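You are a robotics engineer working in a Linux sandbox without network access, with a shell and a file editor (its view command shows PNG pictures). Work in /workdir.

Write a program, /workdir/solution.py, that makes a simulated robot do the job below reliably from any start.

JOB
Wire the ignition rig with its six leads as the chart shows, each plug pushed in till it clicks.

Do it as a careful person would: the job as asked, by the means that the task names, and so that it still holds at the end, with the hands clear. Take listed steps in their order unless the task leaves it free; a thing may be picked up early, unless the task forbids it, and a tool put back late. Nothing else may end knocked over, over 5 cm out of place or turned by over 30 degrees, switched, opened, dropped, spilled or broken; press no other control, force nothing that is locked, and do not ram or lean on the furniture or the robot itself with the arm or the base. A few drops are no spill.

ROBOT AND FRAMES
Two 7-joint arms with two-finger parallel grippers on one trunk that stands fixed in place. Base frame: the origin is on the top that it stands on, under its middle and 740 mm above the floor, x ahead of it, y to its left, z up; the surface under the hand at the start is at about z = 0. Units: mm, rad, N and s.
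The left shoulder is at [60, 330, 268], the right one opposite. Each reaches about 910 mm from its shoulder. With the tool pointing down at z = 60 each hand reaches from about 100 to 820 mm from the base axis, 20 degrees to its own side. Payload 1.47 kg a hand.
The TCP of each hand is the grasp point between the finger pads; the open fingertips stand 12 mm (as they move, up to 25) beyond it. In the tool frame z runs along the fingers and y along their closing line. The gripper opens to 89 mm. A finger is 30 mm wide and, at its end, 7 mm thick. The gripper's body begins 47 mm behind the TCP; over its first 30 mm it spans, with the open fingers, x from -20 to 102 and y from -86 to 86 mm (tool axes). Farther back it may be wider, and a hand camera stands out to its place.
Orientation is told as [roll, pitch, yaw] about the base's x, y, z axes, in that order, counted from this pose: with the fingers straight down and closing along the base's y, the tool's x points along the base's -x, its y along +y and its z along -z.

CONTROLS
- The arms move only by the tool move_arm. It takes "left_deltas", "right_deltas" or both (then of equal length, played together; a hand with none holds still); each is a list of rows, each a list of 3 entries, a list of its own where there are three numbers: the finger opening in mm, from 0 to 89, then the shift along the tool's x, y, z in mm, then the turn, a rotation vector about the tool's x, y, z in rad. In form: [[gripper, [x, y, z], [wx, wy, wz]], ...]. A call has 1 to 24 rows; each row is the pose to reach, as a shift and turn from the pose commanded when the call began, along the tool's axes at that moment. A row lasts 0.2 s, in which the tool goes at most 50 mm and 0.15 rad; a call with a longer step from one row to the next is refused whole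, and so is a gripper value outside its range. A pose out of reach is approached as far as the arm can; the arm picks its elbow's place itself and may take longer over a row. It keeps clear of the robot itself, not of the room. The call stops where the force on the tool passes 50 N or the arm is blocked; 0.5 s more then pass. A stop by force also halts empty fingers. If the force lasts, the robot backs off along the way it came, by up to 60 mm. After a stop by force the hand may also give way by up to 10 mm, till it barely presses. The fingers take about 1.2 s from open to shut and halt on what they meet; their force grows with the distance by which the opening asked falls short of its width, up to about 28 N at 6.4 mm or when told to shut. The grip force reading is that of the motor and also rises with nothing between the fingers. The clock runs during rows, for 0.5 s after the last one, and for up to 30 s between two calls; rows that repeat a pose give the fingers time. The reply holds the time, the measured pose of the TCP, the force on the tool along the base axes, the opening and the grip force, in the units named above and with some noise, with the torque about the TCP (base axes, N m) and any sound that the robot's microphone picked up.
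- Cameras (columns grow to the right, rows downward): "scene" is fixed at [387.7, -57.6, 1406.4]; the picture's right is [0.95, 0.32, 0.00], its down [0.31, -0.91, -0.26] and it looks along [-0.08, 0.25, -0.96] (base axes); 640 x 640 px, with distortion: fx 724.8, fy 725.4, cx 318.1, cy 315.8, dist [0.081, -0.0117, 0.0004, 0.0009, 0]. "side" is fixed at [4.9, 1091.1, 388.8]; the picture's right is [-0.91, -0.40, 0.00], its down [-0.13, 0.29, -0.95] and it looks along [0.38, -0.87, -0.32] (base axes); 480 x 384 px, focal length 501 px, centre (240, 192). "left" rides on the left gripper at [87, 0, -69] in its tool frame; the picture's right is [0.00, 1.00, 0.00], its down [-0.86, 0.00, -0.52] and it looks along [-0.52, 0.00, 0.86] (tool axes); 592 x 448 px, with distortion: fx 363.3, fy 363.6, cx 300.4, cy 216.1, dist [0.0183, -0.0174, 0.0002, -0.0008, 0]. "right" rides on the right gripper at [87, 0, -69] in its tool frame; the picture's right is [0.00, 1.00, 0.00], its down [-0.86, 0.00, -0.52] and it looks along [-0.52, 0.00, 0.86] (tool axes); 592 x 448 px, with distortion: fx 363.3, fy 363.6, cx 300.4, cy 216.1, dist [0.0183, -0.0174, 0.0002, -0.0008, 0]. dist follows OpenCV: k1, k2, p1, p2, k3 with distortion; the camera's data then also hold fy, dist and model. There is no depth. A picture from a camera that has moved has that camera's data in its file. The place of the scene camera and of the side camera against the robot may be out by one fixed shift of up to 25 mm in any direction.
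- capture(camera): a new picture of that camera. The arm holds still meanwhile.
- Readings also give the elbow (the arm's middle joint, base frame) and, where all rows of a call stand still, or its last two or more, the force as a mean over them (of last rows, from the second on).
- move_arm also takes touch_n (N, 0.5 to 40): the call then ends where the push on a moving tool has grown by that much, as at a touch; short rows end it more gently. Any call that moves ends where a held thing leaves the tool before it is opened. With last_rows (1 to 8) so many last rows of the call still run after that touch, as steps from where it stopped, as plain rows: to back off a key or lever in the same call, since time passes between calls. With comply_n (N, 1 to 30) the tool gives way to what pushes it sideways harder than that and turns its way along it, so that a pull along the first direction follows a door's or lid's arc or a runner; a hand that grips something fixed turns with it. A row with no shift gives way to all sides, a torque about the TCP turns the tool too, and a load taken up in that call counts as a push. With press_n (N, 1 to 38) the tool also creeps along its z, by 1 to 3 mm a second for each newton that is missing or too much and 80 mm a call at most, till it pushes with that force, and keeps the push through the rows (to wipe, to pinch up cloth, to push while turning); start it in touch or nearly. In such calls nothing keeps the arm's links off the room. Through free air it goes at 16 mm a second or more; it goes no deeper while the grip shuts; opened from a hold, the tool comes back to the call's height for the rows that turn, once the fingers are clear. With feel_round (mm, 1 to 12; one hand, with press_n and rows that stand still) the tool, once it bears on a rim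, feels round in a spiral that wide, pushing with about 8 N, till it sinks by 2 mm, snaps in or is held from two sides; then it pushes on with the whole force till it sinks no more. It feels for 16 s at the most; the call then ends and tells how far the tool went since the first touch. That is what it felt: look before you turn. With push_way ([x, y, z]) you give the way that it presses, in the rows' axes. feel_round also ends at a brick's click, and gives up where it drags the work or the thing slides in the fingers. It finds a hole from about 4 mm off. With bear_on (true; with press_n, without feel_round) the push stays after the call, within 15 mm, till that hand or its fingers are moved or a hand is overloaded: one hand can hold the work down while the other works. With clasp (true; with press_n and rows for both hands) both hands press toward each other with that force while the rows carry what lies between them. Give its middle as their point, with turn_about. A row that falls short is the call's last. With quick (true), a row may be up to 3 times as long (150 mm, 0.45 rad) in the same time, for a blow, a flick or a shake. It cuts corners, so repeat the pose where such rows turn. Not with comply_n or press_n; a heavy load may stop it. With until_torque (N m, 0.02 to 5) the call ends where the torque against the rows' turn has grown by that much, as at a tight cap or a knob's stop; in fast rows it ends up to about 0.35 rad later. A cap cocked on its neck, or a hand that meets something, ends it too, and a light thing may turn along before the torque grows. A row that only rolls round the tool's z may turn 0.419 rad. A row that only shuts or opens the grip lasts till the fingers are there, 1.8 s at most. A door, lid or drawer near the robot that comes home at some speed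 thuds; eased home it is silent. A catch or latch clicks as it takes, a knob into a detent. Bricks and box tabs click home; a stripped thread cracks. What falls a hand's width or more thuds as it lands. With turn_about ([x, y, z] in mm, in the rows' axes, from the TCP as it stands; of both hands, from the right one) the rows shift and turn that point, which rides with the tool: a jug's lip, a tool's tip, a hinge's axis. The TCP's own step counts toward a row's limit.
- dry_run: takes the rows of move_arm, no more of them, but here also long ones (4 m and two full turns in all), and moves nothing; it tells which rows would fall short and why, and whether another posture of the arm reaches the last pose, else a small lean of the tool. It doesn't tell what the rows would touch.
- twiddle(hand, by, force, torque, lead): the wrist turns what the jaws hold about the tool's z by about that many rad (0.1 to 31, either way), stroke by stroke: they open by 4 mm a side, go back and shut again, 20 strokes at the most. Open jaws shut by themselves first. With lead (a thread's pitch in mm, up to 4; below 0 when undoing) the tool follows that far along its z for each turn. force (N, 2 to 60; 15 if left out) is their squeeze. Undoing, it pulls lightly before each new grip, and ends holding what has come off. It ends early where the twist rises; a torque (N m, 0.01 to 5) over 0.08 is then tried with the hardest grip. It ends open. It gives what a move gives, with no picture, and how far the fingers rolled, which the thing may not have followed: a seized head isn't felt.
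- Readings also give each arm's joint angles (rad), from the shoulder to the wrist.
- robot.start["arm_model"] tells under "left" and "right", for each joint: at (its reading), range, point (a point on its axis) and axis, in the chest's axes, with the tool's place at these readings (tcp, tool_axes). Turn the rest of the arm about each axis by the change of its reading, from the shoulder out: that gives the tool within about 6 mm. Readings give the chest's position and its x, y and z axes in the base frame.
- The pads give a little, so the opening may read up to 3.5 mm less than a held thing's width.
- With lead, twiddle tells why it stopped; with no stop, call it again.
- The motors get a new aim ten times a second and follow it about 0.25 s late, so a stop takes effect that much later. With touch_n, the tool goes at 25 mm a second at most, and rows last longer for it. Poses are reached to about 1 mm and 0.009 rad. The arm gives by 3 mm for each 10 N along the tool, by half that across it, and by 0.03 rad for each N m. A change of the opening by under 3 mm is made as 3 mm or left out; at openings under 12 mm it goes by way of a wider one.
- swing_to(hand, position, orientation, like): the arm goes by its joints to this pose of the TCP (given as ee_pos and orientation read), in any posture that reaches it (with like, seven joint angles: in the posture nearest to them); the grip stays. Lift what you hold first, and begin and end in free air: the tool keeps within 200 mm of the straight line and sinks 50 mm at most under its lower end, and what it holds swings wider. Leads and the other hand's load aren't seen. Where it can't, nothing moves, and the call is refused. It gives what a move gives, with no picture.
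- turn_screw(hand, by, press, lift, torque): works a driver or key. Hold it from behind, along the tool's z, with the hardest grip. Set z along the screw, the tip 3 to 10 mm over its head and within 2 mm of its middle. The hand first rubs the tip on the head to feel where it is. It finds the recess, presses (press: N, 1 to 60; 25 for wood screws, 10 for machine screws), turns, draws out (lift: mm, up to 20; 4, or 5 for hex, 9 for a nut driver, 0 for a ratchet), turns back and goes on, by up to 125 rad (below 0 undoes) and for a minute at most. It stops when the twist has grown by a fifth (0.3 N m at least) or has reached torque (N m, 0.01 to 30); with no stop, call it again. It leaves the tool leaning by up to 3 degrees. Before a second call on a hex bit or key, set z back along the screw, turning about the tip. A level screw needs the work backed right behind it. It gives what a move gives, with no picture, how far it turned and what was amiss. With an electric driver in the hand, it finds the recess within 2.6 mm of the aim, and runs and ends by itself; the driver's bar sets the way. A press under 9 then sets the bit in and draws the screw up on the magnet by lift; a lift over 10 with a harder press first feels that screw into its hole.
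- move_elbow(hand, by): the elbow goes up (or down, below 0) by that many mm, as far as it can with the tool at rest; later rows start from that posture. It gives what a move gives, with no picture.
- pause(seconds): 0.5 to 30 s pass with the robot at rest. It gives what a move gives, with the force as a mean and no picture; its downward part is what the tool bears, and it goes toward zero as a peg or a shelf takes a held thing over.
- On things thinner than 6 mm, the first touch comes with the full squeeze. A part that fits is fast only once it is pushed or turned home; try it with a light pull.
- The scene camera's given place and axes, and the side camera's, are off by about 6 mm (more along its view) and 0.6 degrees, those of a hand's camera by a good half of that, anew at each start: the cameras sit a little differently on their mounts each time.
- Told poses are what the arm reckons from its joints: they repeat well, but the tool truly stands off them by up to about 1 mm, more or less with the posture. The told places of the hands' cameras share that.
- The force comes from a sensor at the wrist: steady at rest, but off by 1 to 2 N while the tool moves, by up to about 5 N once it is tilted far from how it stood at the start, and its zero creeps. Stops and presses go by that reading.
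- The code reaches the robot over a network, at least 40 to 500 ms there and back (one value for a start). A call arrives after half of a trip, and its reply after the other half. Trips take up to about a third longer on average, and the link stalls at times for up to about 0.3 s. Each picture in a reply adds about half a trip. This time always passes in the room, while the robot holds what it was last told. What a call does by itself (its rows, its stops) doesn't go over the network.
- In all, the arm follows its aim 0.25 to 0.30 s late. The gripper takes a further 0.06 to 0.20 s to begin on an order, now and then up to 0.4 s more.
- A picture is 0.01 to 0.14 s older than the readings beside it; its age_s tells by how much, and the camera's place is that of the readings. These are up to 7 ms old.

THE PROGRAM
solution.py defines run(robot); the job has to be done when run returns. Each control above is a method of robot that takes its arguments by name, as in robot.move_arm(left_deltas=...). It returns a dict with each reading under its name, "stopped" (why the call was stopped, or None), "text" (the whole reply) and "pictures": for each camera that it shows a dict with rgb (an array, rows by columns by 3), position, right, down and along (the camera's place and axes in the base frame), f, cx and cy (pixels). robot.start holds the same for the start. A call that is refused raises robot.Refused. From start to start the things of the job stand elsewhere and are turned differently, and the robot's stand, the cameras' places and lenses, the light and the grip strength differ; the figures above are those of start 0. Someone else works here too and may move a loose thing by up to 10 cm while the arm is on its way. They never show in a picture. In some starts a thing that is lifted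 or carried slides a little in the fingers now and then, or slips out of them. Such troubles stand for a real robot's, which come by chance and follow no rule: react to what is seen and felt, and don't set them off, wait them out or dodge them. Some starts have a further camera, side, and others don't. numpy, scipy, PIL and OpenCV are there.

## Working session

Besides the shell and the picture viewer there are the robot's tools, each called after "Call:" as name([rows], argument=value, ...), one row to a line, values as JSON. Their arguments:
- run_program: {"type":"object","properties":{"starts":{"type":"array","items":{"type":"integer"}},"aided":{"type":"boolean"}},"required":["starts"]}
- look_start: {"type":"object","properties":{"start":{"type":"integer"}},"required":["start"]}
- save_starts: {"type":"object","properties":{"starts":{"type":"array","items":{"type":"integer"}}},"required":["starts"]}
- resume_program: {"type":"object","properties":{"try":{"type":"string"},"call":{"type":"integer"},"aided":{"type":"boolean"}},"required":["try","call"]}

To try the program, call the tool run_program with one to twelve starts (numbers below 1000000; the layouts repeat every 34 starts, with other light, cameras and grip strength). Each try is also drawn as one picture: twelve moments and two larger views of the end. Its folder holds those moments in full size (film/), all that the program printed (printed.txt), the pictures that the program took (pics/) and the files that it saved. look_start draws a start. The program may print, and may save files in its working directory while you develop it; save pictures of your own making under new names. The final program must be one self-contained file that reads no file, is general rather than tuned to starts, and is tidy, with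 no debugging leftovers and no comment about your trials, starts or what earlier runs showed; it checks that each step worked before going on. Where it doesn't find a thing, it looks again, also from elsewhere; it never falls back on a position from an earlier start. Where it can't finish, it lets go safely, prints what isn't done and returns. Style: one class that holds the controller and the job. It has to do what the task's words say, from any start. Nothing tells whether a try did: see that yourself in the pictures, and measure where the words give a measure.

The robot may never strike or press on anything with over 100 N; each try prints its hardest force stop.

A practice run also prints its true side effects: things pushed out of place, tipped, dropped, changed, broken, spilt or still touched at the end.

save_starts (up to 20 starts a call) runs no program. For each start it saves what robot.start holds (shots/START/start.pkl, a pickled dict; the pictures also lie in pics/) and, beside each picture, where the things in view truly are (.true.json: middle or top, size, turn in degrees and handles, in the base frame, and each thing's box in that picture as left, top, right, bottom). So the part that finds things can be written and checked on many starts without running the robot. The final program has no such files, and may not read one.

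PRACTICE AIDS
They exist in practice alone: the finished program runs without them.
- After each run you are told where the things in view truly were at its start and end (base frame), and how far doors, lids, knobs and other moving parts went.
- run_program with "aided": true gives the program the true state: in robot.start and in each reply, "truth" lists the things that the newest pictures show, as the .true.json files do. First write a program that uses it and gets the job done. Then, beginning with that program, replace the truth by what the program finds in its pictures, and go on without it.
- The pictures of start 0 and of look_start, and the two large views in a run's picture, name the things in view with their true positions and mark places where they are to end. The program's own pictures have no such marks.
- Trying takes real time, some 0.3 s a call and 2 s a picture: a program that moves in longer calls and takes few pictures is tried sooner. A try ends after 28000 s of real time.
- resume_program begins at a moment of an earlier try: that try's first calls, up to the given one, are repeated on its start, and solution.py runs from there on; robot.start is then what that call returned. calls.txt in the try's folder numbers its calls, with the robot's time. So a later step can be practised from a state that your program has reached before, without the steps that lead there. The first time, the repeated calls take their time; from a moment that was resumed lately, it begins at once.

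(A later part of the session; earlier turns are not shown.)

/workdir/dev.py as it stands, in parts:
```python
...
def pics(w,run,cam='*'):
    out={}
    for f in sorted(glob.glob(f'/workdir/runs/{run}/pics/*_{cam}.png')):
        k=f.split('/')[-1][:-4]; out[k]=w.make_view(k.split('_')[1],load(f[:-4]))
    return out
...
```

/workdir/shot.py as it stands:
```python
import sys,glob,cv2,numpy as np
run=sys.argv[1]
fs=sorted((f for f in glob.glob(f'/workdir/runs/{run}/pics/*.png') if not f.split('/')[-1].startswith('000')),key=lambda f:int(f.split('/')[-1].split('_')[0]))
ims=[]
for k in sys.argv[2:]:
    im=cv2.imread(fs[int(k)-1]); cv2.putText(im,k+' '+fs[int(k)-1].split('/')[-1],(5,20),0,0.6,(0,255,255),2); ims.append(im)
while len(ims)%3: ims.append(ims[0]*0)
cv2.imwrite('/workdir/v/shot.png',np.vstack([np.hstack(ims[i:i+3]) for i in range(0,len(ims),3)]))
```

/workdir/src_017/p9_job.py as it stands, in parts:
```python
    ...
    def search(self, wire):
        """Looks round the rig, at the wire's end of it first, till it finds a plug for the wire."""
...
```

```bash
cd /workdir; cat src/p6_look.py src/p7_plan.py
```

```text
    # ------------------------------------------------------------- looking

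    def capture(self, camera):
        self.shots = getattr(self, "shots", 0) + 1  #DBG
        reply = self.robot.capture(camera=camera)
        self.truth = reply.get("truth", [])  #DBG
        self.heard += reply.get("heard", "")
        return self.make_view(camera, reply["pictures"][camera])

    def use(self, hand):
        """Makes this the working hand, with the other one out of its way."""
        if not self.park(HANDS[hand == "left"]):
            return False
        self.active = hand
        return True

    def look_plans(self, target, toward, distance):
        """Ways to take three pictures of a place from about this direction, the easiest first."""
        first, second = self.across(toward)
        ring = self.heading(np.arange(6) * np.pi / 3)[:, :2]
        offsets = np.r_[[(0, 0)], 110 * ring, 220 * ring]
        offsets, rolls = np.repeat(offsets, 8, 0), np.tile(np.arange(8) * np.pi / 4, len(offsets))
        corners = rolls[:, None] + np.arange(3) * 2 * np.pi / 3
        spread = offsets[:, None] + 75 * self.heading(corners)[..., :2]
        eyes = target + distance * toward + spread @ [first, second]
        down = (self.heading(rolls)[:, :2] @ [first, second])[:, None]
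        along = self.unit(self.unit(target - eyes) + 0.1 * down)
        right = self.unit(np.cross(down, along))
        tools = np.stack([right, np.cross(along, right), along], -1) @ CAMERA_AXES
        positions = eyes - tools @ CAMERA_IN_TOOL
        plans = []
        for hand in HANDS:
            q, index = self.postures(hand, positions[:, 0], tools[:, 0])
            other = self.parked[HANDS[hand == "left"]]
            _, room, gap = self.rehearse(hand, q, positions[index], tools[index], WIDE_OPEN, True, other)
            cost = (np.linalg.norm(offsets[index], axis=1) / 110 + 0.3 * np.linalg.norm(q - self.joints(hand), axis=1)
                    + 1.5 * (hand != self.active) + 3 * np.maximum(0.4 - room, 0) + np.maximum(50 - gap, 0) / 25)
            plans += [Item(hand=hand, q=q[i], poses=list(zip(positions[index[i]], tools[index[i]])), cost=cost[i])
                      for i in np.flatnonzero((room > 0.08) & (gap > 15))]
        return sorted(plans, key=lambda plan: plan.cost)

    def look(self, target, toward=UP, distance=350.0, hands=HANDS):
        """Pictures of a place from one of the hands; none if it can't be seen."""
        plans = self.look_plans(np.asarray(target, float), self.unit(toward), distance)
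        for plan in [plan for plan in plans if plan.hand in hands][:12:3]:
            hand = plan.hand
            self.note("look", hand, self.to_rig(target).round(), "cost %.1f" % plan.cost)  #DBG
            if not self.use(hand) or not self.travel(hand, plan.q, plan.poses[0]):
                continue
            if self.opening[hand] != WIDE_OPEN:
                self.grip(hand, WIDE_OPEN)
            views = [self.capture(hand)]
            for pose in plan.poses[1:]:
                if self.glide(hand, pose):
                    views.append(self.capture(hand))
            if len(views) > 1:
                self.refine(views)
                return views
        return []

    def calibrate(self, hands):
        """Looks at the rig, to know where it stands as this hand's camera sees it."""
        for place in ((0, 0, 40), (-30, 90, 40), (-30, -90, 40)):
            views, before = self.look(self.from_rig(place), distance=310, hands=hands), (self.rig, self.mount)
            if views and not self.sightings:
                self.rig = max((self.search_rig(view) for view in views), key=lambda found: found[0])[1]
            for reach in (22, 6, 2):
                sightings = list(filter(None, (self.sight_marks(view, reach) for view in views)))
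                self.fit_rig(self.sightings + sightings)
            self.note("rig", self.rig, [len(seen.places) for seen in sightings], self.mount)  #DBG
            if sum(len(seen.places) for seen in sightings) > 22:
                self.sightings += sightings
                return True
            self.rig, self.mount = before
        return False

    def calibrated(self, hand):
        """The number of pictures that the mount of this hand's camera is fitted to."""
        return sum(seen.view.name == hand for seen in self.sightings)

    def refine(self, views):
        """Betters the calibration with further pictures, till there are plenty."""
        if views and 0 < self.calibrated(views[0].name) < 30:
            sightings = filter(None, (self.sight_marks(view, 4) for view in views))
            self.sightings += [seen for seen in sightings if len(seen.places) > 2]
            self.fit_rig(self.sightings)
            self.note("   refined", self.rig * [1, 1, 1, 1000], self.mount[views[0].name] * [1, 1, 1, 1000, 1000, 1000])  #DBG

    def in_sight(self, views, point):
        """Whether two of the pictures or more would show a thing at this point."""
        around = point + 18 * np.r_[np.eye(3)[:2], -np.eye(3)[:2]]
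        return sum(self.sample(self.colour_maps(view, "orange").known, self.project(view, around)).min() > 0.5
                   for view in views) >= 2

    def survey(self, target, toward=UP):
        """Looks at a place and brings what is known of the plugs and cords there up to date."""
        views = self.look(target, toward)
        if views and not self.calibrated(views[0].name) and not self.calibrate([views[0].name]):
            return []
        if views:
            self.take_stock(views)
        return views

    def check_seats(self, views):
        """Strikes off the seated plugs that these pictures show to be gone, and a pop for each."""
        for socket, plug in list(self.seated.items()):
            fit = self.fit_plug(views, plug.colour, plug.front, plug.axis, trust=(3, 0.05))
            bare = sum(self.find_mark(view, self.rig_marks()[socket], 2, 0.7) is not None for view in views)
            if fit.views: self.note("   seated", socket, fit.front - plug.front, "%.2f" % fit.support, fit.views, bare)  #DBG
            if (bare > 1 and fit.support < 0.5) or (fit.views > 1 and fit.support < 0.2):
                self.note("   GONE", socket)  #DBG
                del self.seated[socket]
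                self.heard = self.heard.replace("pop", "", 1)

    def take_stock(self, views):
        """Finds the loose plugs and the cords in these pictures; what they can't show stays as it was known."""
        self.check_seats(views)
        found = [plug for colour in PIN_LENGTH for plug in self.find_plugs(views, colour)
                 if self.in_sight(views, self.middle(plug))]
        for (index, plug), old in itertools.product(enumerate(found), self.loose):
            if plug.colour == old.colour and np.linalg.norm(plug.front - old.front) < 6 and plug.axis @ old.axis > 0.98:
                vars(old).update(vars(plug))
                found[index] = old
        self.loose = found + [old for old in self.loose if not self.in_sight(views, self.middle(old))
                              and all(np.linalg.norm(self.middle(old) - self.middle(new)) > 12 for new in found)]
        joined = [(plug, self.seated[self.circuit[socket]]) for socket, plug in self.seated.items()
                  if self.circuit[socket] in self.seated]
        ends = [plug for socket, plug in self.seated.items() if self.circuit[socket] not in self.seated]
        cords = [cord for plug, other in joined if self.in_sight(views, self.middle(plug))
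                 for cord in self.trace_cord(views, plug, [other])]
        for plug in ends + found:
            if self.in_sight(views, self.middle(plug)):
                others = [other for other in self.loose + ends if other is not plug and other.colour == plug.colour]
                cords += self.trace_cord(views, plug, others)
        for cord in self.cords:
            cord.score *= 0.8 if any(self.in_sight(views, self.middle(end)) for end in cord.ends) else 1
        known = self.loose + list(self.seated.values())
        cords += [cord for cord in self.cords if all(self.holds(known, end) for end in cord.ends)]
        self.cords = []
        for cord in sorted(cords, key=lambda cord: -cord.score):
            if cord.score > 0.3 and not any(self.holds(other.ends, end) for other in self.cords for end in cord.ends):
                self.cords.append(cord)
        for plug in found: self.note("   plug", plug.colour, self.to_rig(plug.front).round(1), "az %.0f pitch %.0f" % (np.degrees(np.arctan2(plug.axis[1], plug.axis[0]) - self.rig[3]), np.degrees(np.arcsin(-plug.axis[2]))), "support %.2f" % plug.support)  #DBG
        for cord in self.cords: self.note("   cord", [self.to_rig(end.front).round() for end in cord.ends], "score %.2f top %.0f" % (cord.score, cord.points[:, 2].max()))  #DBG
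        import pickle; pickle.dump((self.rig, self.mount, self.chart, self.loose, self.seated, self.cords, {h: self.joints(h) for h in HANDS}, self.circuit, self.failures, self.spent), open("stock_%03d.pkl" % self.shots, "wb"))  #DBG

    @staticmethod
    def holds(things, thing):
        return any(thing is other for other in things)

    # ------------------------------------------------------------ planning

    def solids(self, without=None):
        """The rig and the plugs as points, with a radius for each."""
        def slab(x0, x1, y0, y1, z, step=6):
            xs, ys = (np.linspace(a, b, int((b - a) / step) + 2) for a, b in ((x0, x1), (y0, y1)))
            return np.array(list(itertools.product(xs, ys, [z])))

        x, y = BOARD
        rim = slab(-x, x, -y, y, BOARD_Z, 5)
        parts = [slab(-x, x, -y, y, BOARD_Z, 14), rim[(abs(rim[:, :2]) == BOARD).any(1)],
                 slab(-89, -39, -86, 86, MOUTH_Z)]
        for y in (-150, 150):
            parts += [slab(-100, -66, y - 32, y + 32, 52), slab(-66, -24, y - 32, y + 32, MOUTH_Z)]
        for post in CHART_POSTS:
            x, y = SOCKETS[post]
            cylinder = slab(CYLINDER_X - 35, CYLINDER_X + 35, y - 35, y + 35, CYLINDER_Z + 1)
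            parts += [slab(x - 13, x + 13, y - 13, y + 13, MOUTH_Z),
                      cylinder[np.hypot(cylinder[:, 0] - CYLINDER_X, cylinder[:, 1] - y) < 35]]
        points = [self.from_rig(np.concatenate(parts))]
        radii = [np.zeros(len(points[0]))]
        for plug in self.loose + list(self.seated.values()):
            if plug is not without:
                points.append(plug.front + np.array([8, -3, -9, -15, -21, -26, -34, -42])[:, None] * plug.axis)
                radii.append([2, 7, 7, 7, 7, 7, 4, 2])
        return np.concatenate(points), np.concatenate(radii)

    def hand_gaps(self, positions, tools, opening, points):
        """The distance of each of the hand's boxes from each point, for an array of poses."""
        local = np.float32((points - positions[..., None, :]) @ tools)
        x, y, z = local[..., 0], abs(local[..., 1]), local[..., 2]
        return np.stack([np.sqrt(np.maximum(np.maximum(x0 - x, x - x1), 0) ** 2
                                 + np.maximum(y - half - widens * opening / 2, 0) ** 2
                                 + np.maximum(np.maximum(z0 - z, z - z1), 0) ** 2)
                         for x0, x1, half, z0, z1, widens, _ in HAND_BOXES.tolist()], -1)

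    def tightness(self, positions, tools, opening, solids, cords):
        """What it costs to have the hand at some poses, one after another; inf where it would hit something."""
        points, radii = solids
        near = np.linalg.norm(points - positions.reshape(-1, 3).mean(0), axis=1) < 260
        gaps = (self.hand_gaps(positions, tools, opening, points[near]) - radii[near, None]).min(-2, initial=99)
        x0, x1, half, z0, z1, widens, wanted = HAND_BOXES.T
        rise_x, rise_y, rise_z = np.moveaxis(tools[..., 2, :, None], -2, 0)
        floor = (positions[..., 2:] + np.minimum(x0 * rise_x, x1 * rise_x) + np.minimum(z0 * rise_z, z1 * rise_z)
                 - (half + widens * opening / 2) * abs(rise_y))
        ease = (np.minimum(gaps, floor) / wanted).min(-2)
        cost = np.where(ease.min(-1) < 1, np.inf, 0.6 * (np.clip((4 - ease) / 3, 0, 1) ** 2).sum(-1))
        if len(cords):
            brushed = np.clip(1 - self.hand_gaps(positions, tools, opening, cords) / 10, 0, 1).max(-3)
            cost += 1.5 * np.log1p(0.08 * brushed.max(-1).sum(-1) + 0.2 * brushed[..., :2].max(-1).sum(-1))
        for position, tool in self.failures:
            alike = (np.linalg.norm(positions - position, axis=-1) < 20) & ((tools * tool).sum((-1, -2)) > 2.9)
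            cost += 1.2 * alike.any(-1)
        return cost

    def cord_points(self, plug, own):
        """The points of the known cords; of this plug's own, if wanted, those away from the plug."""
        points = [np.zeros((0, 3))]
        for cord in self.cords:
            if not self.holds(cord.ends, plug):
                points.append(cord.points)
            elif own:
                points.append(cord.points[8:] if cord.ends[0] is plug else cord.points[:-8])
        return np.concatenate(points)

    def hold_on(self, plug, slant, top, back=None):
        """A way to hold a plug. The hand leans to the side top, with the fingers at the angle slant to the
        plug and with its camera on top if that is positive; their ends begin back behind the plug's front.

        Its frame has the plug's axis and that side as its first columns;
        tool and tcp are the hand's axes and place in that frame."""
        top = self.unit(top - (top @ plug.axis) * plug.axis)
        sine, cosine, sign = np.sin(abs(slant)), np.cos(slant), np.sign(slant)
        x, z = sign * np.array([sine, cosine, 0]), np.array([cosine, -sine, 0])
        tool = np.column_stack([x, np.cross(z, x), z])
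        back = back or max(21.5, 2 * FINGER_HALF * sine + 3.0)
        corners = plug.front - back * plug.axis + np.outer([0, 2 * FINGER_HALF], sine * plug.axis + cosine * top)
        ground = BOARD_Z * (abs(self.to_rig(corners)[:, :2]) < np.add(BOARD, 5)).all(1)
        depth = np.clip((corners[:, 2] - ground).min() - 0.9, 4.5, 7.5)
        return Item(slant=slant, back=back, on_cord=back > BOOT_END, front=plug.front, tool=tool,
                    frame=np.column_stack([plug.axis, top, np.cross(plug.axis, top)]),
                    tcp=np.array([-back, -depth, 0]) - tool @ [-sign * FINGER_HALF, 0, FINGER_END])

    @staticmethod
    def hand_at(hold, front, frame):
        """The hand's pose when the plug that it holds has this one."""
        return front + frame @ hold.tcp, frame @ hold.tool

    def approach(self, hold, distances):
        """The hand's poses at these distances before it takes the plug."""
        position, tool = self.hand_at(hold, hold.front, hold.frame)
        way = self.unit(1.5 * UP - tool[:, 2])
        return position + np.multiply.outer(distances, way), np.broadcast_to(tool, np.shape(distances) + (3, 3))

    def tipped(self, frame, goal, twists, shares):
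        """A plug's frame on its way to pointing down into a socket, or to lying level at another goal,
        while it turns by twists about the vertical."""
        if goal.socket:
            tipping = self.unit(np.cross(frame[:, 0], -UP)) * np.arccos(np.clip(-frame[2, 0], -1, 1))
        else:
            side = self.unit(frame[:, 2] * [1, 1, 0])
            tipping = Rotation.from_matrix(np.column_stack([np.cross(UP, side), UP, side]) @ frame.T).as_rotvec()
        turning = self.turn(np.multiply.outer(np.multiply.outer(twists, shares), UP))
        return turning @ self.turn(np.multiply.outer(shares, tipping)) @ frame

    def goal_for(self, plug, socket, front=None):
        """Where a plug is to go, and how high it is carried there."""
        front, cords = self.mouth(socket) if socket else front, self.cord_points(plug, False)
        ends = np.array([plug.front, front + 0.1]) * [1, 1, 0]
        crossed = cords[self.rod_gap(cords * [1, 1, 0], *ends, 50) < 0, 2].max(initial=0)
        over_rig = self.box_gap(self.to_rig(np.linspace(*ends, 20))[:, :2], -np.array(BOARD), BOARD).min() < 10
        height = np.clip(crossed + 25, 110 if over_rig else 50, HIGHEST_CARRY)
        return Item(socket=socket, front=front, height=height, detour=[], spot=None)

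    def carry(self, hold, goal, twists, count):
        """The hand's poses from over the plug's place to over the goal."""
        shares = np.linspace(0, 1, count + 1)
        corners = np.array([np.r_[hold.front[:2], max(goal.height, hold.front[2] + 30)], *goal.detour,
                            np.r_[goal.front[:2], goal.height]])
        fronts = np.stack([np.interp(shares, np.linspace(0, 1, len(corners)), part) for part in corners.T], -1)
        return self.hand_at(hold, fronts, self.tipped(hold.frame, goal, twists, shares))

    def visit(self, hold, goal, twists):
        """The hand's poses down to the goal and, having let go, away from it."""
        position, tool = self.hand_at(hold, goal.front, self.tipped(hold.frame, goal, twists, np.ones(1)))
        rises, backs = np.array([[50, 25, 0, 0, 0, 40, 90], [0, 0, 0, 15, 30, 30, 30]])[..., None]
        return position + rises * UP - backs * tool[..., 2], np.repeat(tool, len(rises), -3)

    def holds_on(self, plug, slants, backs=(None,), stand_in=None):
        """The holds on a plug (or on a stand-in for it) that leave the hand room, each with its cost."""
        solids, cords, holds = self.solids(plug), self.cord_points(plug, stand_in is None), []
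        plug = stand_in or plug
        side, top = self.across(plug.axis)
        rolls = [0.0] if self.middle(plug)[2] < 10 else np.radians(np.arange(-180, 180, 22.5))
        for (slant, dislike), roll in itertools.product(slants.items(), rolls):
            for rank, (back, opening) in enumerate(itertools.product(backs, (TAKE_OPEN, LEAVE_OPEN))):
                hold = self.hold_on(plug, np.radians(slant), np.cos(roll) * top + np.sin(roll) * side, back)
                positions, tools = self.approach(hold, np.array([0, 12, 30, 60]))
                if tools[0, 2, 2] > -0.4:
                    break
                hold.opening, hold.cost = opening, dislike + 0.3 * rank + abs(tools[0, 2, 1])
                hold.cost += self.tightness(positions, tools, opening, solids, cords)
                if np.isfinite(hold.cost):
                    holds.append(hold)
                    break
        return sorted(holds, key=lambda hold: hold.cost)[:10]

    def cord_holds(self, plug):
        """Holds on a plug's cord, as if that ran on straight to the plug."""
        holds = []
        for index in (5, 9, 13, 17, 21):
            point, behind = plug.tail[index], BOOT_END + index * CORD_STEP
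            axis = self.unit((plug.tail[index - 2] - plug.tail[index + 2]) * [1, 1, 0])
            for rise in (0, 3, 6):
                stand_in = Item(front=np.r_[point[:2], max(point[2] + rise, PLUG_RADIUS)] + behind * axis, axis=axis)
                slants = dict.fromkeys((90, -90), (index + rise) / 10)
                found = self.holds_on(plug, slants, [behind + FINGER_HALF], stand_in)[:4]
                holds += found
                if found:
                    break
        return sorted(holds, key=lambda hold: hold.cost)

    def twist_costs(self, hold, plug, goal):
        """The turns about the vertical that bring the hand to the goal with room to spare, and their costs."""
        twists = np.radians(np.arange(-180, 180, 10))
        if not goal.socket:
            level = self.tipped(hold.frame, goal, 0.0, 1.0)[:, 0]
            twists = np.arctan2(np.cross(level, goal.axis)[2], level @ goal.axis) + np.array([-0.5, 0, 0.5])
        cost = self.tightness(*(part[:, :5] for part in self.visit(hold, goal, twists)), LEAVE_OPEN,
                              self.solids(plug), self.cord_points(plug, False))
        cost += 0 if goal.socket else np.array([0.5, 0, 0.5])
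        twists, cost = np.r_[twists, twists - np.copysign(2 * np.pi, twists)], np.r_[cost, cost]
        cost += 0.12 * twists ** 2
        good = np.isfinite(cost) & (abs(twists) < 4.2)
        return twists[good], cost[good]

    def strain(self, hand, q, hold, goal, twists):
        """What it costs the arm to do the whole move from these postures before the plug; inf if it can't."""
        down = self.approach(hold, np.tile([60, 30, 0, 40], (len(q), 1)))
        parts = zip(down, self.carry(hold, goal, twists, 16), self.visit(hold, goal, twists))
        _, room, gap = self.rehearse(hand, q, *(np.concatenate(part, 1) for part in parts), TAKE_OPEN,
                                     other=self.parked[HANDS[hand == "left"]])
        return np.where((room > 0.05) & (gap > 3), 4 * np.maximum(0.3 - room, 0) + np.maximum(35 - gap, 0) / 20, np.inf)

    def plans(self, plug, goal, holds, ceiling=9.0, spread=1.2):
        """Ways to take a plug to a goal by one of these holds that cost about as little as the best."""
        plans = []
        for hold in holds:
            if hold.cost > ceiling:
                break
            twists, costs = self.twist_costs(hold, plug, goal)
            for hand in HANDS:
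                cost = hold.cost + costs + 0.4 * (hand != self.active)
                if not (cost < ceiling).any():
                    continue
                starts = self.postures(hand, *self.approach(hold, np.array([100])))[0]
                starts = starts[self.clearance(hand, starts, TAKE_OPEN, other=self.parked[HANDS[hand == "left"]]) > 15]
                if not len(starts):
                    continue
                start, turn = np.array(list(itertools.product(range(len(starts)), np.flatnonzero(cost < ceiling)))).T
                q, twist = starts[start], twists[turn]
                cost = cost[turn] + self.strain(hand, q, hold, goal, twist) + 0.2 * abs(q[:, 2])
                order = np.argsort(cost)
                kinds = np.c_[np.round(twist / 0.6), np.round(q[:, 6] / 3)][order]
                plans += [Item(hand=hand, plug=plug, goal=goal, hold=hold, q=q[i], twist=twist[i], cost=cost[i])
                          for i in order[np.unique(kinds, axis=0, return_index=True)[1]] if cost[i] < ceiling]
                ceiling = min([ceiling] + [plan.cost + spread for plan in plans])
        return plans

    def plug_in_plans(self, plug, socket, **limits):
        return self.plans(plug, self.goal_for(plug, socket), self.holds_on(plug, SLANTS), **limits)

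    def spots(self, plug, socket):
        """Free places on the table for a socket's plug, well apart and the handiest first.

        Each is within the cord's reach and has the heading that the cord's spring gives the plug there."""
        fellow = self.seated.get(self.circuit[socket]) or self.fellow(plug)
        tied = self.holds(self.seated.values(), fellow)
        anchor = fellow.front - BOOT_END * fellow.axis if fellow else plug.tail[-1]
        boots = self.from_rig(list(itertools.product(range(-250, 176, 25), range(-425, 426, 25), [0])))
        boots[:, 2] = PLUG_RADIUS
        reach = (boots - anchor) * [1, 1, 0]
        length = np.linalg.norm(reach, axis=1)
        bend = np.full(len(boots), 0.35) if tied else np.clip(1.35 - length / 250, 0.2, 1.2)
        side = np.sign(np.cross(plug.front - anchor, plug.axis)[2])
        axes = self.heading(np.arctan2(reach[:, 1], reach[:, 0]) + side * bend)
        fronts = boots + BOOT_END * axes
        bodies = fronts[:, None] + np.array([10, -15, -40])[:, None] * axes[:, None]
        board = self.box_gap(self.to_rig(bodies)[..., :2], -np.array(BOARD), BOARD).min(1)
        away = np.linalg.norm(fronts - plug.front, axis=1)
        shoulders = np.array([model.points[0][:2] for model in self.models.values()])
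        room = np.minimum(self.room_gap(bodies).min(1) - 80,
                          np.linalg.norm(fronts[:, None, :2] - shoulders, axis=-1).min(1) - 230)
        free = (board > 25) & (room > 0) & (length < (250 if tied else 330)) & (away > 30)
        for other in self.loose:
            free &= (other is plug) | (np.linalg.norm(bodies - self.middle(other), axis=-1).min(1) > 42)
        cost = (away / 200 + 0.2 * (1 - axes @ plug.axis) + np.maximum(60 - room, 0) / 70
                + np.maximum(190 - length, 0) / 80 + np.maximum(90 - board, 0) / 60)
        for place in self.spent[socket]:
            cost += 0.8 + 1.5 * (np.linalg.norm(fronts - place, axis=1) < 45)
        spots = []
        for i in np.argsort(cost):
            if free[i] and all(np.linalg.norm(fronts[i] - spot.front) > 45 for spot in spots):
                spots.append(Item(front=fronts[i], axis=axes[i], cost=cost[i]))
        return spots

    def shift_plans(self, plug, socket, holds):
        """Ways to lay a plug elsewhere by one of these holds, so that it can be taken to its socket from there."""
        plans, loose, cords, best = [], self.loose, self.cords, 12.0 + 0.8 * len(self.spent[socket])
        for rank, spot in enumerate(self.spots(plug, socket) if holds else ()):
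            if plans and rank > 15:
                break
            goal = self.goal_for(plug, None, spot.front + 2 * UP)
            goal.axis, goal.spot = spot.axis, spot.front
            ways = self.plans(plug, goal, holds, ceiling=best - spot.cost, spread=0.6)
            if not ways:
                continue
            self.loose = [other for other in loose if other is not plug]
            self.cords = [cord for cord in cords if not self.holds(cord.ends, plug)]
            onward = self.plug_in_plans(spot, socket, ceiling=best - spot.cost, spread=0)
            self.loose, self.cords = loose, cords
            for way in ways if onward else ():
                way.cost += spot.cost + min(plan.cost for plan in onward)
                plans.append(way)
                best = min(best, way.cost)
        return plans

    def drag_plans(self, plugs, socket):
        """Ways to draw a socket's plug into the open by its lead: the end that is plugged in already
        comes out, goes high over a free place till the other hangs down to there, and goes in again."""
        partner, plans = self.seated.get(self.circuit[socket]), []
        if partner is None:
            return plans
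        plug, holds = (plugs or [partner])[0], self.holds_on(partner, SLANTS)
        spots = [spot for spot in self.spots(plug, socket) if np.linalg.norm(spot.front - plug.front) > 90]
        for spot in spots[:8]:
            goal, place = self.goal_for(partner, self.circuit[socket]), spot.front * [1, 1, 0]
            beyond = place + 90 * self.unit((place - plug.front) * [1, 1, 0])
            goal.detour = [place + goal.height * UP, beyond + DRAG_HEIGHT * UP, place + goal.height * UP]
            goal.spot = spot.front
            for plan in self.plans(partner, goal, holds):
                plan.cost += spot.cost
                plans.append(plan)
        return plans

    def choices(self, plugs, socket, stuck):
        """Sets of plans to be tried in turn: easy ones that plug one of these plugs in, then hard ones
        and ones that lay it better first, and last, unless the work is stuck, ones that move it by its cord."""
        if stuck:
            yield self.drag_plans(plugs, socket)
        direct = [plan for plug in plugs for plan in self.plug_in_plans(plug, socket)]
        yield [plan for plan in direct if plan.cost < 3]
        yield [plan for plan in direct if plan.cost >= 3] + [
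            plan for plug in plugs
            for plan in self.shift_plans(plug, socket, self.holds_on(plug, SHIFT_SLANTS, (None, 22, 14)))]
        yield [plan for plug in plugs for plan in self.shift_plans(plug, socket, self.cord_holds(plug))]
        yield self.drag_plans(plugs, socket)
```

```bash
cd /workdir; grep -E "plan |RESULT|NO PLAN|AGAIN|SLID|GONE|LIFTED|heard|ODD|CAUGHT|Not done" runs/017_start66/printed.txt | cut -c1-170; python shot.py 017_start66 8 17 18 23; echo
```

```text
  26.6 plan left orange [113. 290.   7.] to B slant 35 lean 0 twist -10 back 22 height 110 cost 0.5 (hold 0.5)
  85.5    heard snap
  86.4 RESULT B True 13.2
 106.0 plan left orange [ 76. 307.   7.] to [-183. -141.    9.] slant -70 lean -0 twist 171 back 31 height 110 cost 14.3 (hold 2.5)
 139.1 RESULT None False 2.4
 312.7 plan left orange [  3. 233.   7.] to [ 67. 308.   9.] slant -70 lean 0 twist -18 back 22 height 50 cost 5.7 (hold 0.9)
 340.6 RESULT None True 12.7
 361.1 plan left orange [ 68. 302.   7.] to 1 slant 45 lean 0 twist 0 back 24 height 110 cost 1.8 (hold 1.1)
 412.5    heard snap
 413.4 RESULT 1 True 12.7
 431.9 plan left orange [-17. 126.  15.] to [ 101. -326.    9.] slant 90 lean -23 twist -109 back 154 height 110 cost 7.0 (hold 2.1)
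 473.1 RESULT None True 2.7
 636.2 plan left orange [   2. -166.   17.] to A slant 35 lean 0 twist -10 back 22 height 134 cost 0.4 (hold 0.2)
 698.0    heard snap
 698.8 RESULT A True 12.7
 716.5 plan left orange [-125.  -31.    7.] to [100. 412.   9.] slant 90 lean 23 twist 151 back 178 height 119 cost 11.6 (hold 2.5)
 756.4 RESULT None False 2.4
 763.9    heard pop
 785.5    GONE A
 813.0 NO PLAN ('orange', 'A', '2') 2
 813.0 plan left red [-79. 256.   7.] to battery slant 35 lean -0 twist 50 back 22 height 110 cost 0.7 (hold 0.5)
 866.7    AGAIN False
 901.6    heard snap
 902.5 RESULT battery True 13.2
 920.4 plan left red [-48. 158.  41.] to battery slant 35 lean 0 twist 0 back 22 height 110 cost 0.7 (hold 0.0)
 954.9    heard pop
 991.9    SLID
1035.1    AGAIN False
1096.9    AGAIN False
1170.7    AGAIN False
1233.3    AGAIN False
1314.5    AGAIN False
1377.6    AGAIN False
1441.2    AGAIN False
1444.1 RESULT battery False 12.7
1481.6 plan left red [-40. 186.  45.] to battery slant 35 lean 0 twist 0 back 22 height 110 cost 0.8 (hold 0.1)
1527.3    heard snap
1528.2 RESULT battery True 14.0
1546.2 plan left red [-105.  311.    7.] to [-38. 385.   9.] slant 90 lean 0 twist -15 back 33 height 50 cost 3.8 (hold 0.5)
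1579.4 RESULT None True 12.7
1599.3 plan left red [-35. 378.   7.] to 3V slant 45 lean 0 twist 10 back 24 height 122 cost 1.9 (hold 0.8)
1644.4    heard snap
1645.3 RESULT 3V True 12.7
1663.8 plan left orange [  48. -322.    7.] to C slant 45 lean 0 twist -30 back 24 height 135 cost 1.0 (hold 0.8)
1711.3    heard snap
1712.1 RESULT C True 13.2
1730.4 plan left orange [   3. -258.    7.] to 4 slant 35 lean 0 twist 0 back 22 height 110 cost 0.2 (hold 0.2)
1782.8    AGAIN False
1805.4    SLID
1827.8    AGAIN False
1878.5    heard snap
1879.4 RESULT 4 True 12.7
1897.6 plan right orange [ 146. -222.    7.] to D slant 35 lean 0 twist 0 back 22 height 110 cost 0.9 (hold 0.5)
1958.8    heard snap
1959.8 RESULT D True 12.7
1966.2    CAUGHT 0 0 0 [335.9 132.6 141.6]
1981.4 plan right orange [ 190. -199.    7.] to [ 179. -372.    9.] slant -70 lean 0 twist -59 back 31 height 50 cost 3.2 (hold 0.7)
2017.2 RESULT None True 13.2
2036.8 plan right orange [ 181. -373.    7.] to 3 slant 35 lean -0 twist 30 back 22 height 110 cost 0.9 (hold 0.5)
2095.6    AGAIN False
2149.2    AGAIN False
2162.9    SLID
2195.4    heard snap
2196.2 RESULT 3 True 13.2
2213.6 plan left blue [-118. -234.    7.] to switch slant 45 lean 0 twist -160 back 24 height 170 cost 3.1 (hold 0.8)
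2295.0    AGAIN False
2332.4    AGAIN False
2392.2    heard snap
2393.1 RESULT switch True 12.7
2412.0 plan left blue [-152. -187.    7.] to [  76. -401.    9.] slant -90 lean 0 twist 57 back 33 height 50 cost 4.7 (hold 0.4)
2451.3 RESULT None True 13.5
2472.3 plan right blue [  78. -394.    7.] to SW slant 35 lean -0 twist 60 back 22 height 170 cost 2.2 (hold 0.5)
2531.4    heard snap
2532.3 RESULT SW True 13.2
2697.6 NO PLAN ('orange', 'A', '2') 2
2851.8 NO PLAN ('orange', 'A', '2') 2
2907.1 NO PLAN ('orange', 'A', '2') 2
Not done: the orange lead from A to 2.
```

View /workdir/v/shot.png

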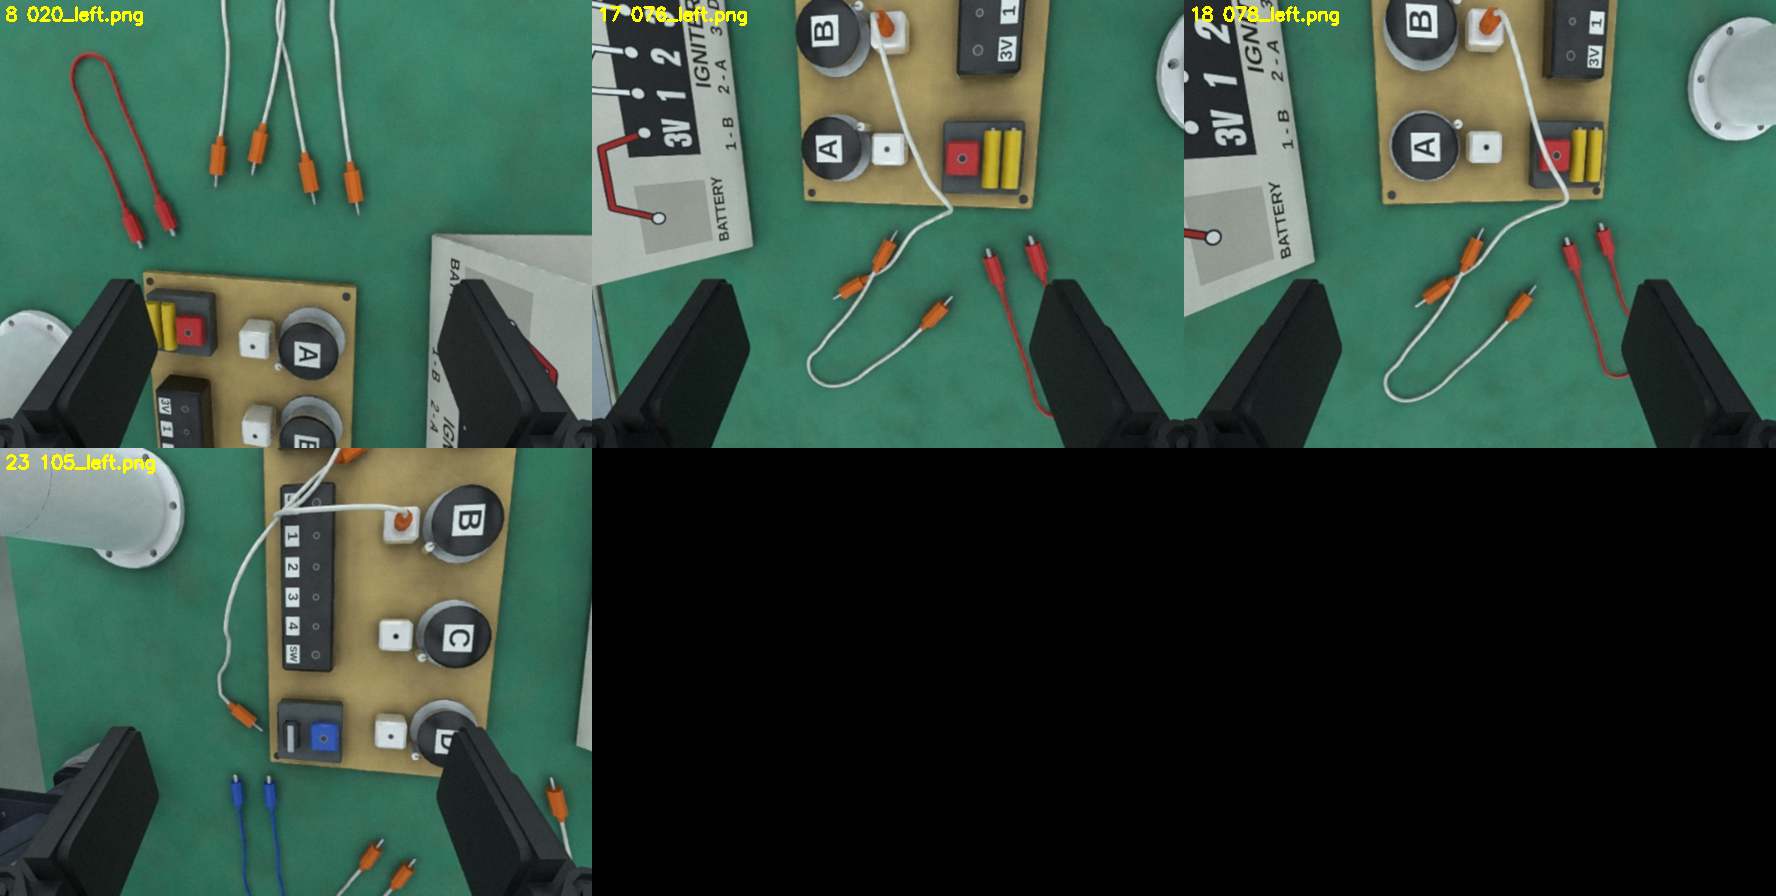

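```bash
cd /workdir; for s in 48 57 59 62; do echo == $s; grep -E "plan |RESULT|NO PLAN|AGAIN|SLID|GONE|LIFTED|heard|ODD|CAUGHT|Not done|rise|SWEEP" runs/017_start$s/printed.txt | cut -c1-150 | awk '/ to 3 /{f=1} f{print} /RESULT 3/{f=0}'; done; python shot.py 017_start59 151 152 153 154 164 165; cp v/shot.png v/a.png; python shot.py 017_start48 113 114 115 116 119 120
```

```text
== 48
 802.4 plan right orange [ 191. -316.    7.] to 3 slant 35 lean 0 twist 60 back 22 height 134 cost 4.6 (hold 0.7)
 815.5 plan left orange [ 191. -316.    7.] to 3 slant 35 lean 0 twist 60 back 22 height 134 cost 4.9 (hold 0.7)
 868.0    rise [0.03 0.04 1.82] 0.36 1 pic 116 []
 868.0    AGAIN False
 871.2    SWEEP 0 [array([84., 32.]), array([ 38., -17.])]
 910.1    heard snap
 910.9    rise [0.29 0.28 1.93] 0.37 1 pic 120 []
 910.9 RESULT 3 True 12.7
== 57
1349.0 plan right orange [ 152. -397.    8.] to 3 slant 45 lean 0 twist -110 back 24 height 113 cost 2.7 (hold 0.8)
1402.3    rise [ 0.35 -0.2   5.89] 0.72 1 pic 167 []
1402.3    AGAIN False
1405.6    SWEEP 0 [array([22.,  8.]), array([-84., -32.]), array([-38.,  17.])]
1434.7    rise [ 0.23 -0.04  5.96] 0.53 1 pic 171 []
1434.7    AGAIN False
1438.0    SWEEP 1 [array([22.,  8.]), array([-84., -32.]), array([-38.,  17.])]
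1493.0    rise [ 0.66 -0.28  6.37] 0.62 1 pic 175 []
1493.0    AGAIN False
1496.3    SWEEP 2 [array([22.,  8.]), array([-84., -32.]), array([-38.,  17.])]
1529.8    heard snap
1530.7    rise [-0.2   0.15  1.62] 0.32 1 pic 179 []
1530.7 RESULT 3 True 13.2
== 59
1262.7 plan right orange [ 204. -317.    7.] to 3 slant 55 lean -0 twist -140 back 28 height 118 cost 3.6 (hold 1.3)
1330.3    rise [-0.01 -0.01  1.7 ] 0.44 1 pic 154 []
1330.3    AGAIN False
1333.6    SWEEP 0 [array([22.,  8.]), array([-84., -32.])]
1372.8    rise [-0.33  0.08  1.58] 0.47 1 pic 158 []
1372.8    AGAIN False
1376.1    SWEEP 1 [array([22.,  8.]), array([-84., -32.])]
1425.8    rise [-0.11 -0.04  1.54] 0.48 1 pic 162 []
1425.8    AGAIN False
1429.0    SWEEP 2 [array([22.,  8.]), array([-84., -32.])]
1460.8    heard snap
1461.7    rise [-0.01 -0.1   1.68] 0.50 1 pic 166 []
1461.7 RESULT 3 True 13.2
== 62
1049.4 plan right orange [ 163. -275.    7.] to 3 slant 35 lean 0 twist 0 back 22 height 134 cost 3.9 (hold 0.8)
1130.4    rise [ 0.05 -0.49  1.78] 0.56 1 pic 142 []
1130.4    AGAIN False
1133.7    SWEEP 0 [array([56., 21.]), array([ 38., -17.])]
1174.4    heard snap
1175.3    rise [ 0.05 -0.39  2.8 ] 0.57 1 pic 146 []
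1175.3    AGAIN True
1178.7    heard pop
1178.7    SWEEP 1 [array([56., 21.]), array([ 38., -17.])]
1223.6    heard snap
1224.5    rise [ 0.06 -0.25  2.43] 0.53 1 pic 150 []
1224.5 RESULT 3 True 13.2
```

View /workdir/v/a.png

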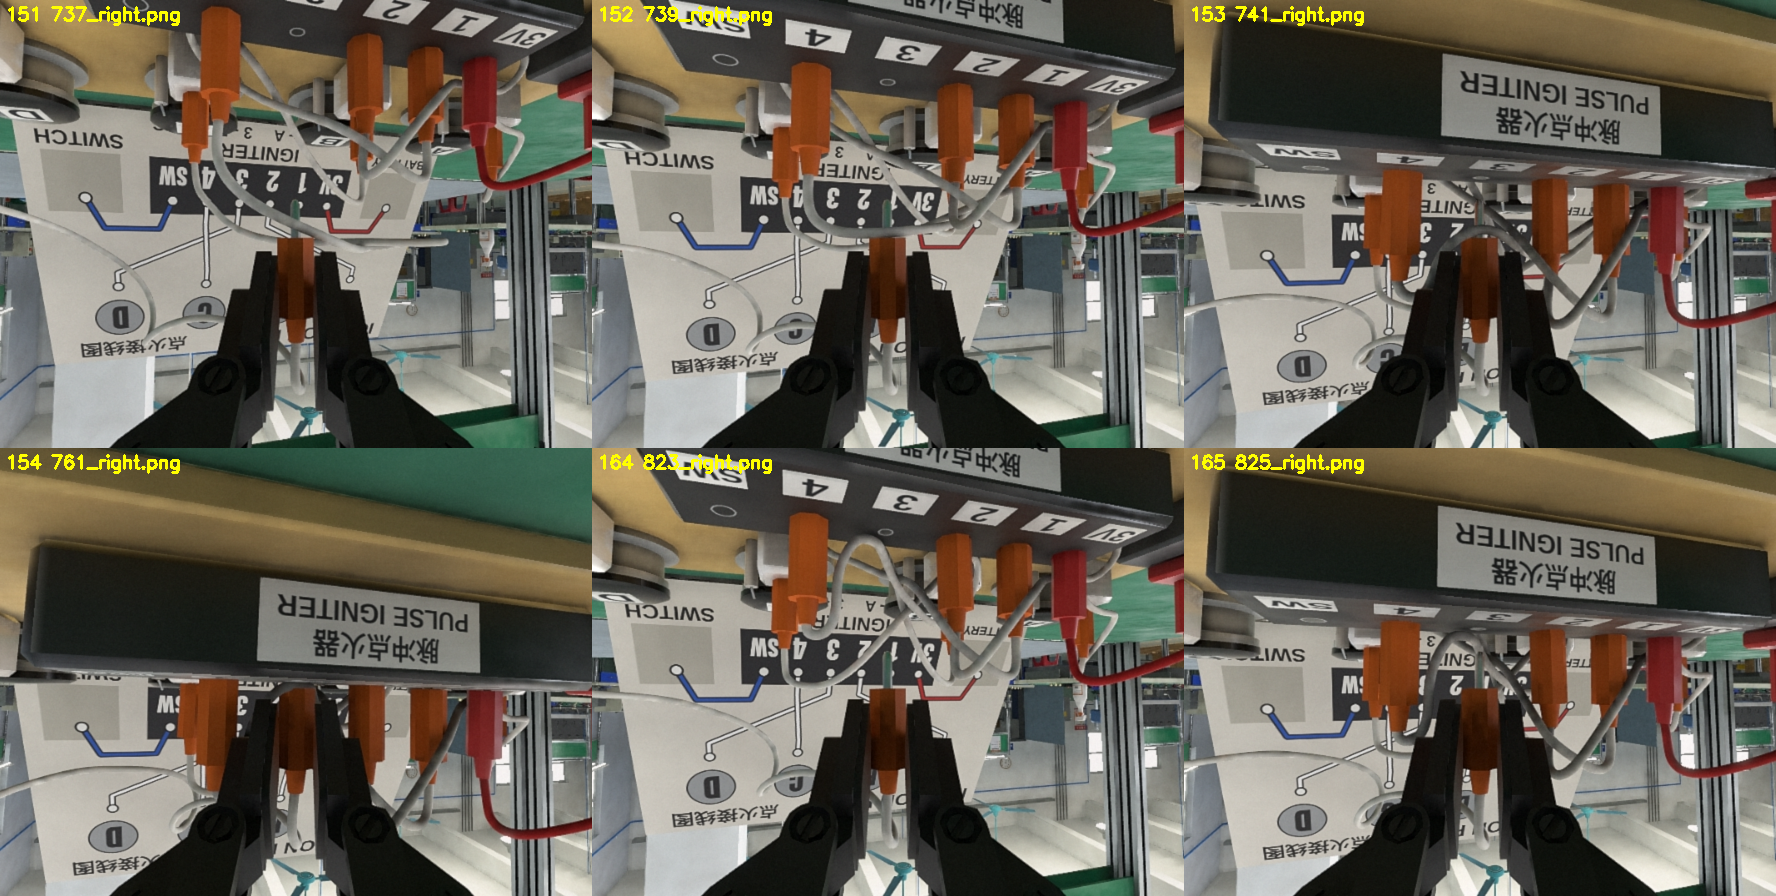

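View /workdir/v/shot.png

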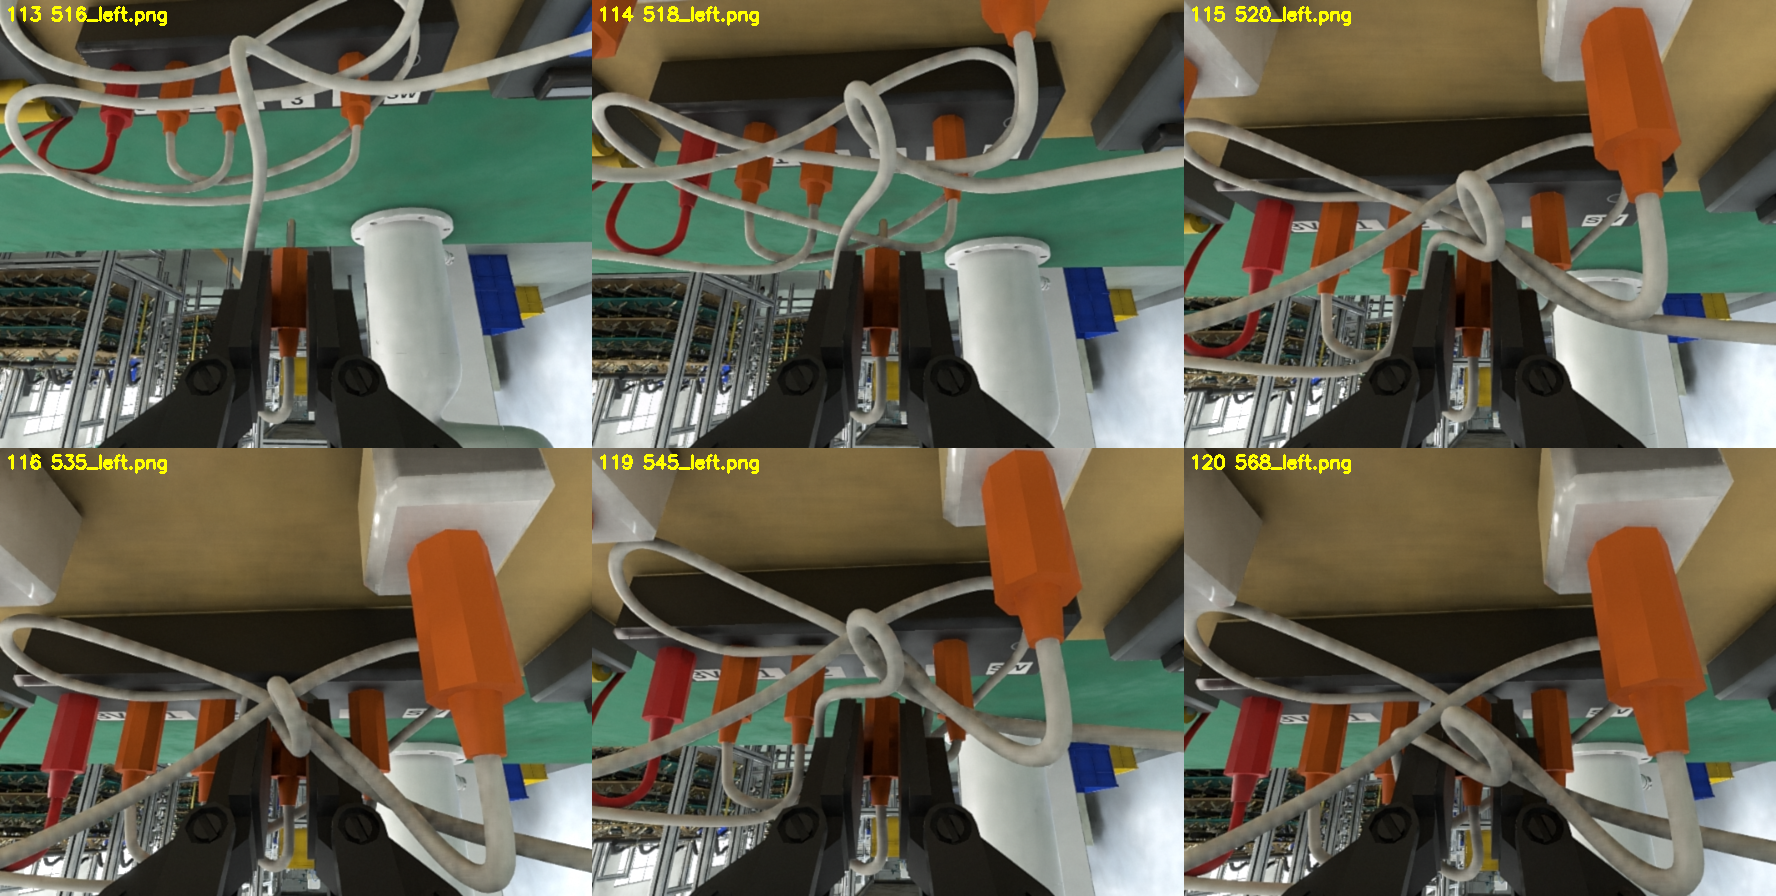

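```bash
cd /workdir; cat > t_traps.py <<'E'
import re,sys,glob,collections
tot=collections.Counter(); bad=collections.Counter()
for run in sys.argv[1:]:
  for d in sorted(glob.glob(f'runs/{run}_start*')):
    L=open(d+'/printed.txt').read().split('\n')
    sock=None
    for l in L:
        m=re.search(r'plan (\w+) (\w+) \[.*?\] to (\w+) slant (\S+) lean \S+ twist (\S+)',l)
        if m: sock=m.group(3); info=m.group(1),m.group(4),m.group(5); pics=[]; first=True; last=None; seq=[]
        m=re.search(r'in hand.*pic (\d+)',l)
        if m and sock and first: pics.append(int(m.group(1)))
        m=re.search(r'press (\S+) \[ *(\S+) +(\S+) +(\S+?) *\]',l)
        if m: seq.append((float(m.group(1)),float(m.group(4))))
        m=re.search(r'rise \[ *(\S+) +(\S+) +(\S+?) *\] (\S+)',l)
        if m and sock and first and pics:
            r=float(m.group(3))
            if 1.0<r<3.4: bad[sock]+=1; print(d[5:],sock,info,pics,r,m.group(4),seq[-1:] )
        if ('AGAIN' in l or 'RESULT' in l) and sock and first and pics:
            first=False; tot[sock]+=1
print({s:(bad[s],tot[s]) for s in tot})
E
python t_traps.py 012 017
```

```text
012_start42 3V ('left', '35', '-40') [98, 99, 100] 1.21 0.07 [(-0.2, 14.5)]
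012_start46 A ('left', '45', '20') [34, 35, 36] 1.66 0.60 [(-0.2, 19.1)]
012_start46 A ('left', '45', '20') [34, 35, 36] 1.95 0.92 [(3.1, 16.8)]
017_start48 3 ('left', '35', '60') [113, 114, 115] 1.82 0.36 [(2.9, 24.0)]
017_start52 A ('left', '35', '50') [31, 32, 33] 1.72 0.58 [(2.4, 22.6)]
017_start57 4 ('right', '35', '0') [119, 120, 121] 1.91 0.42 [(2.6, 20.3)]
017_start59 3 ('right', '55', '-140') [151, 152, 153] 1.7 0.44 [(1.9, 22.8)]
017_start60 battery ('left', '35', '70') [55, 56, 57] 1.18 0.28 [(4.7, 20.1)]
017_start62 3 ('right', '35', '0') [139, 140, 141] 1.78 0.56 [(2.8, 21.8)]
017_start62 switch ('right', '35', '-40') [191, 192, 193] 2.9 0.27 [(4.9, 21.8)]
017_start63 D ('right', '-75', '-120') [136, 137, 138] 1.38 0.37 [(9.2, 23.2)]
{'B': (0, 28), '1': (0, 25), 'A': (3, 27), '2': (0, 25), 'battery': (1, 33), '3V': (1, 25), 'C': (0, 25), '4': (1, 24), 'D': (1, 25), '3': (3, 24), 'switch': (1, 27), 'SW': (0, 26)}
```

```bash
cd /workdir; python shot.py 017_start52 31 32 33; cp v/shot.png v/a1.png; python shot.py 017_start57 119 120 121 176 177 178; cp v/shot.png v/a2.png; python shot.py 017_start62 139 140 141; cp v/shot.png v/a3.png; python -c "
from PIL import Image
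ims=[Image.open('v/a%d.png'%i) for i in (1,2,3)]
W=max(i.width for i in ims);H=sum(i.height for i in ims)
o=Image.new('RGB',(W,H));y=0
for i in ims:o.paste(i,(0,y));y+=i.height
o.resize((W*5//6,H*5//6)).save('v/a.png')"; grep -E "plan |RESULT|AGAIN|SLID|heard|rise|SWEEP|in hand" runs/017_start62/printed.txt | cut -c1-130 | awk '/ to SW /{f=1} f{print} /RESULT SW/{f=0}'
```

```text
1746.2 plan right blue [  93. -348.    7.] to SW slant 35 lean 0 twist -50 back 22 height 140 cost 1.0 (hold 0.5)
1775.9    in hand [0.71 0.02 0.78] 0.54 [ 0.98 -1.28  0.75] [-1. -1.] 0.61 13.2 pic 210
1778.5    in hand [0.64 0.12 0.38] 0.50 [ 0.73 -0.75  0.28] [-2. -1.] 0.52 13.2 pic 211
1780.9    in hand [0.69 0.14 0.21] 0.48 [0.86 1.85 0.17] [ 5. -1.] 0.50 13.2 pic 212
1802.7    rise [-0.62 -0.29 -0.25] 0.30 1 pic 213 []
1802.7    AGAIN False
1805.8    SWEEP 0 [array([-53.,  28.]), array([ 69., -36.]), array([52., 16.]), array([-20., -37.]), array([-86., -27.]), array([ 
1819.0    in hand [0.04 0.06 0.74] 0.50 [-0.03  2.69  0.77] [5. 0.] 0.52 13.2 pic 214
1820.2    in hand [0.05 0.02 0.83] 0.57 [0.24 0.7  0.82] [ 3. -0.] 0.61 13.2 pic 215
1822.6    in hand [0.25 0.06 0.6 ] 0.41 [0.12 3.51 0.69] [6. 0.] 0.43 13.2 pic 216
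1858.3    heard snap
1859.1    rise [-0.3  -0.02  2.94] 0.36 1 pic 217 []
1859.1 RESULT SW True 13.2
```

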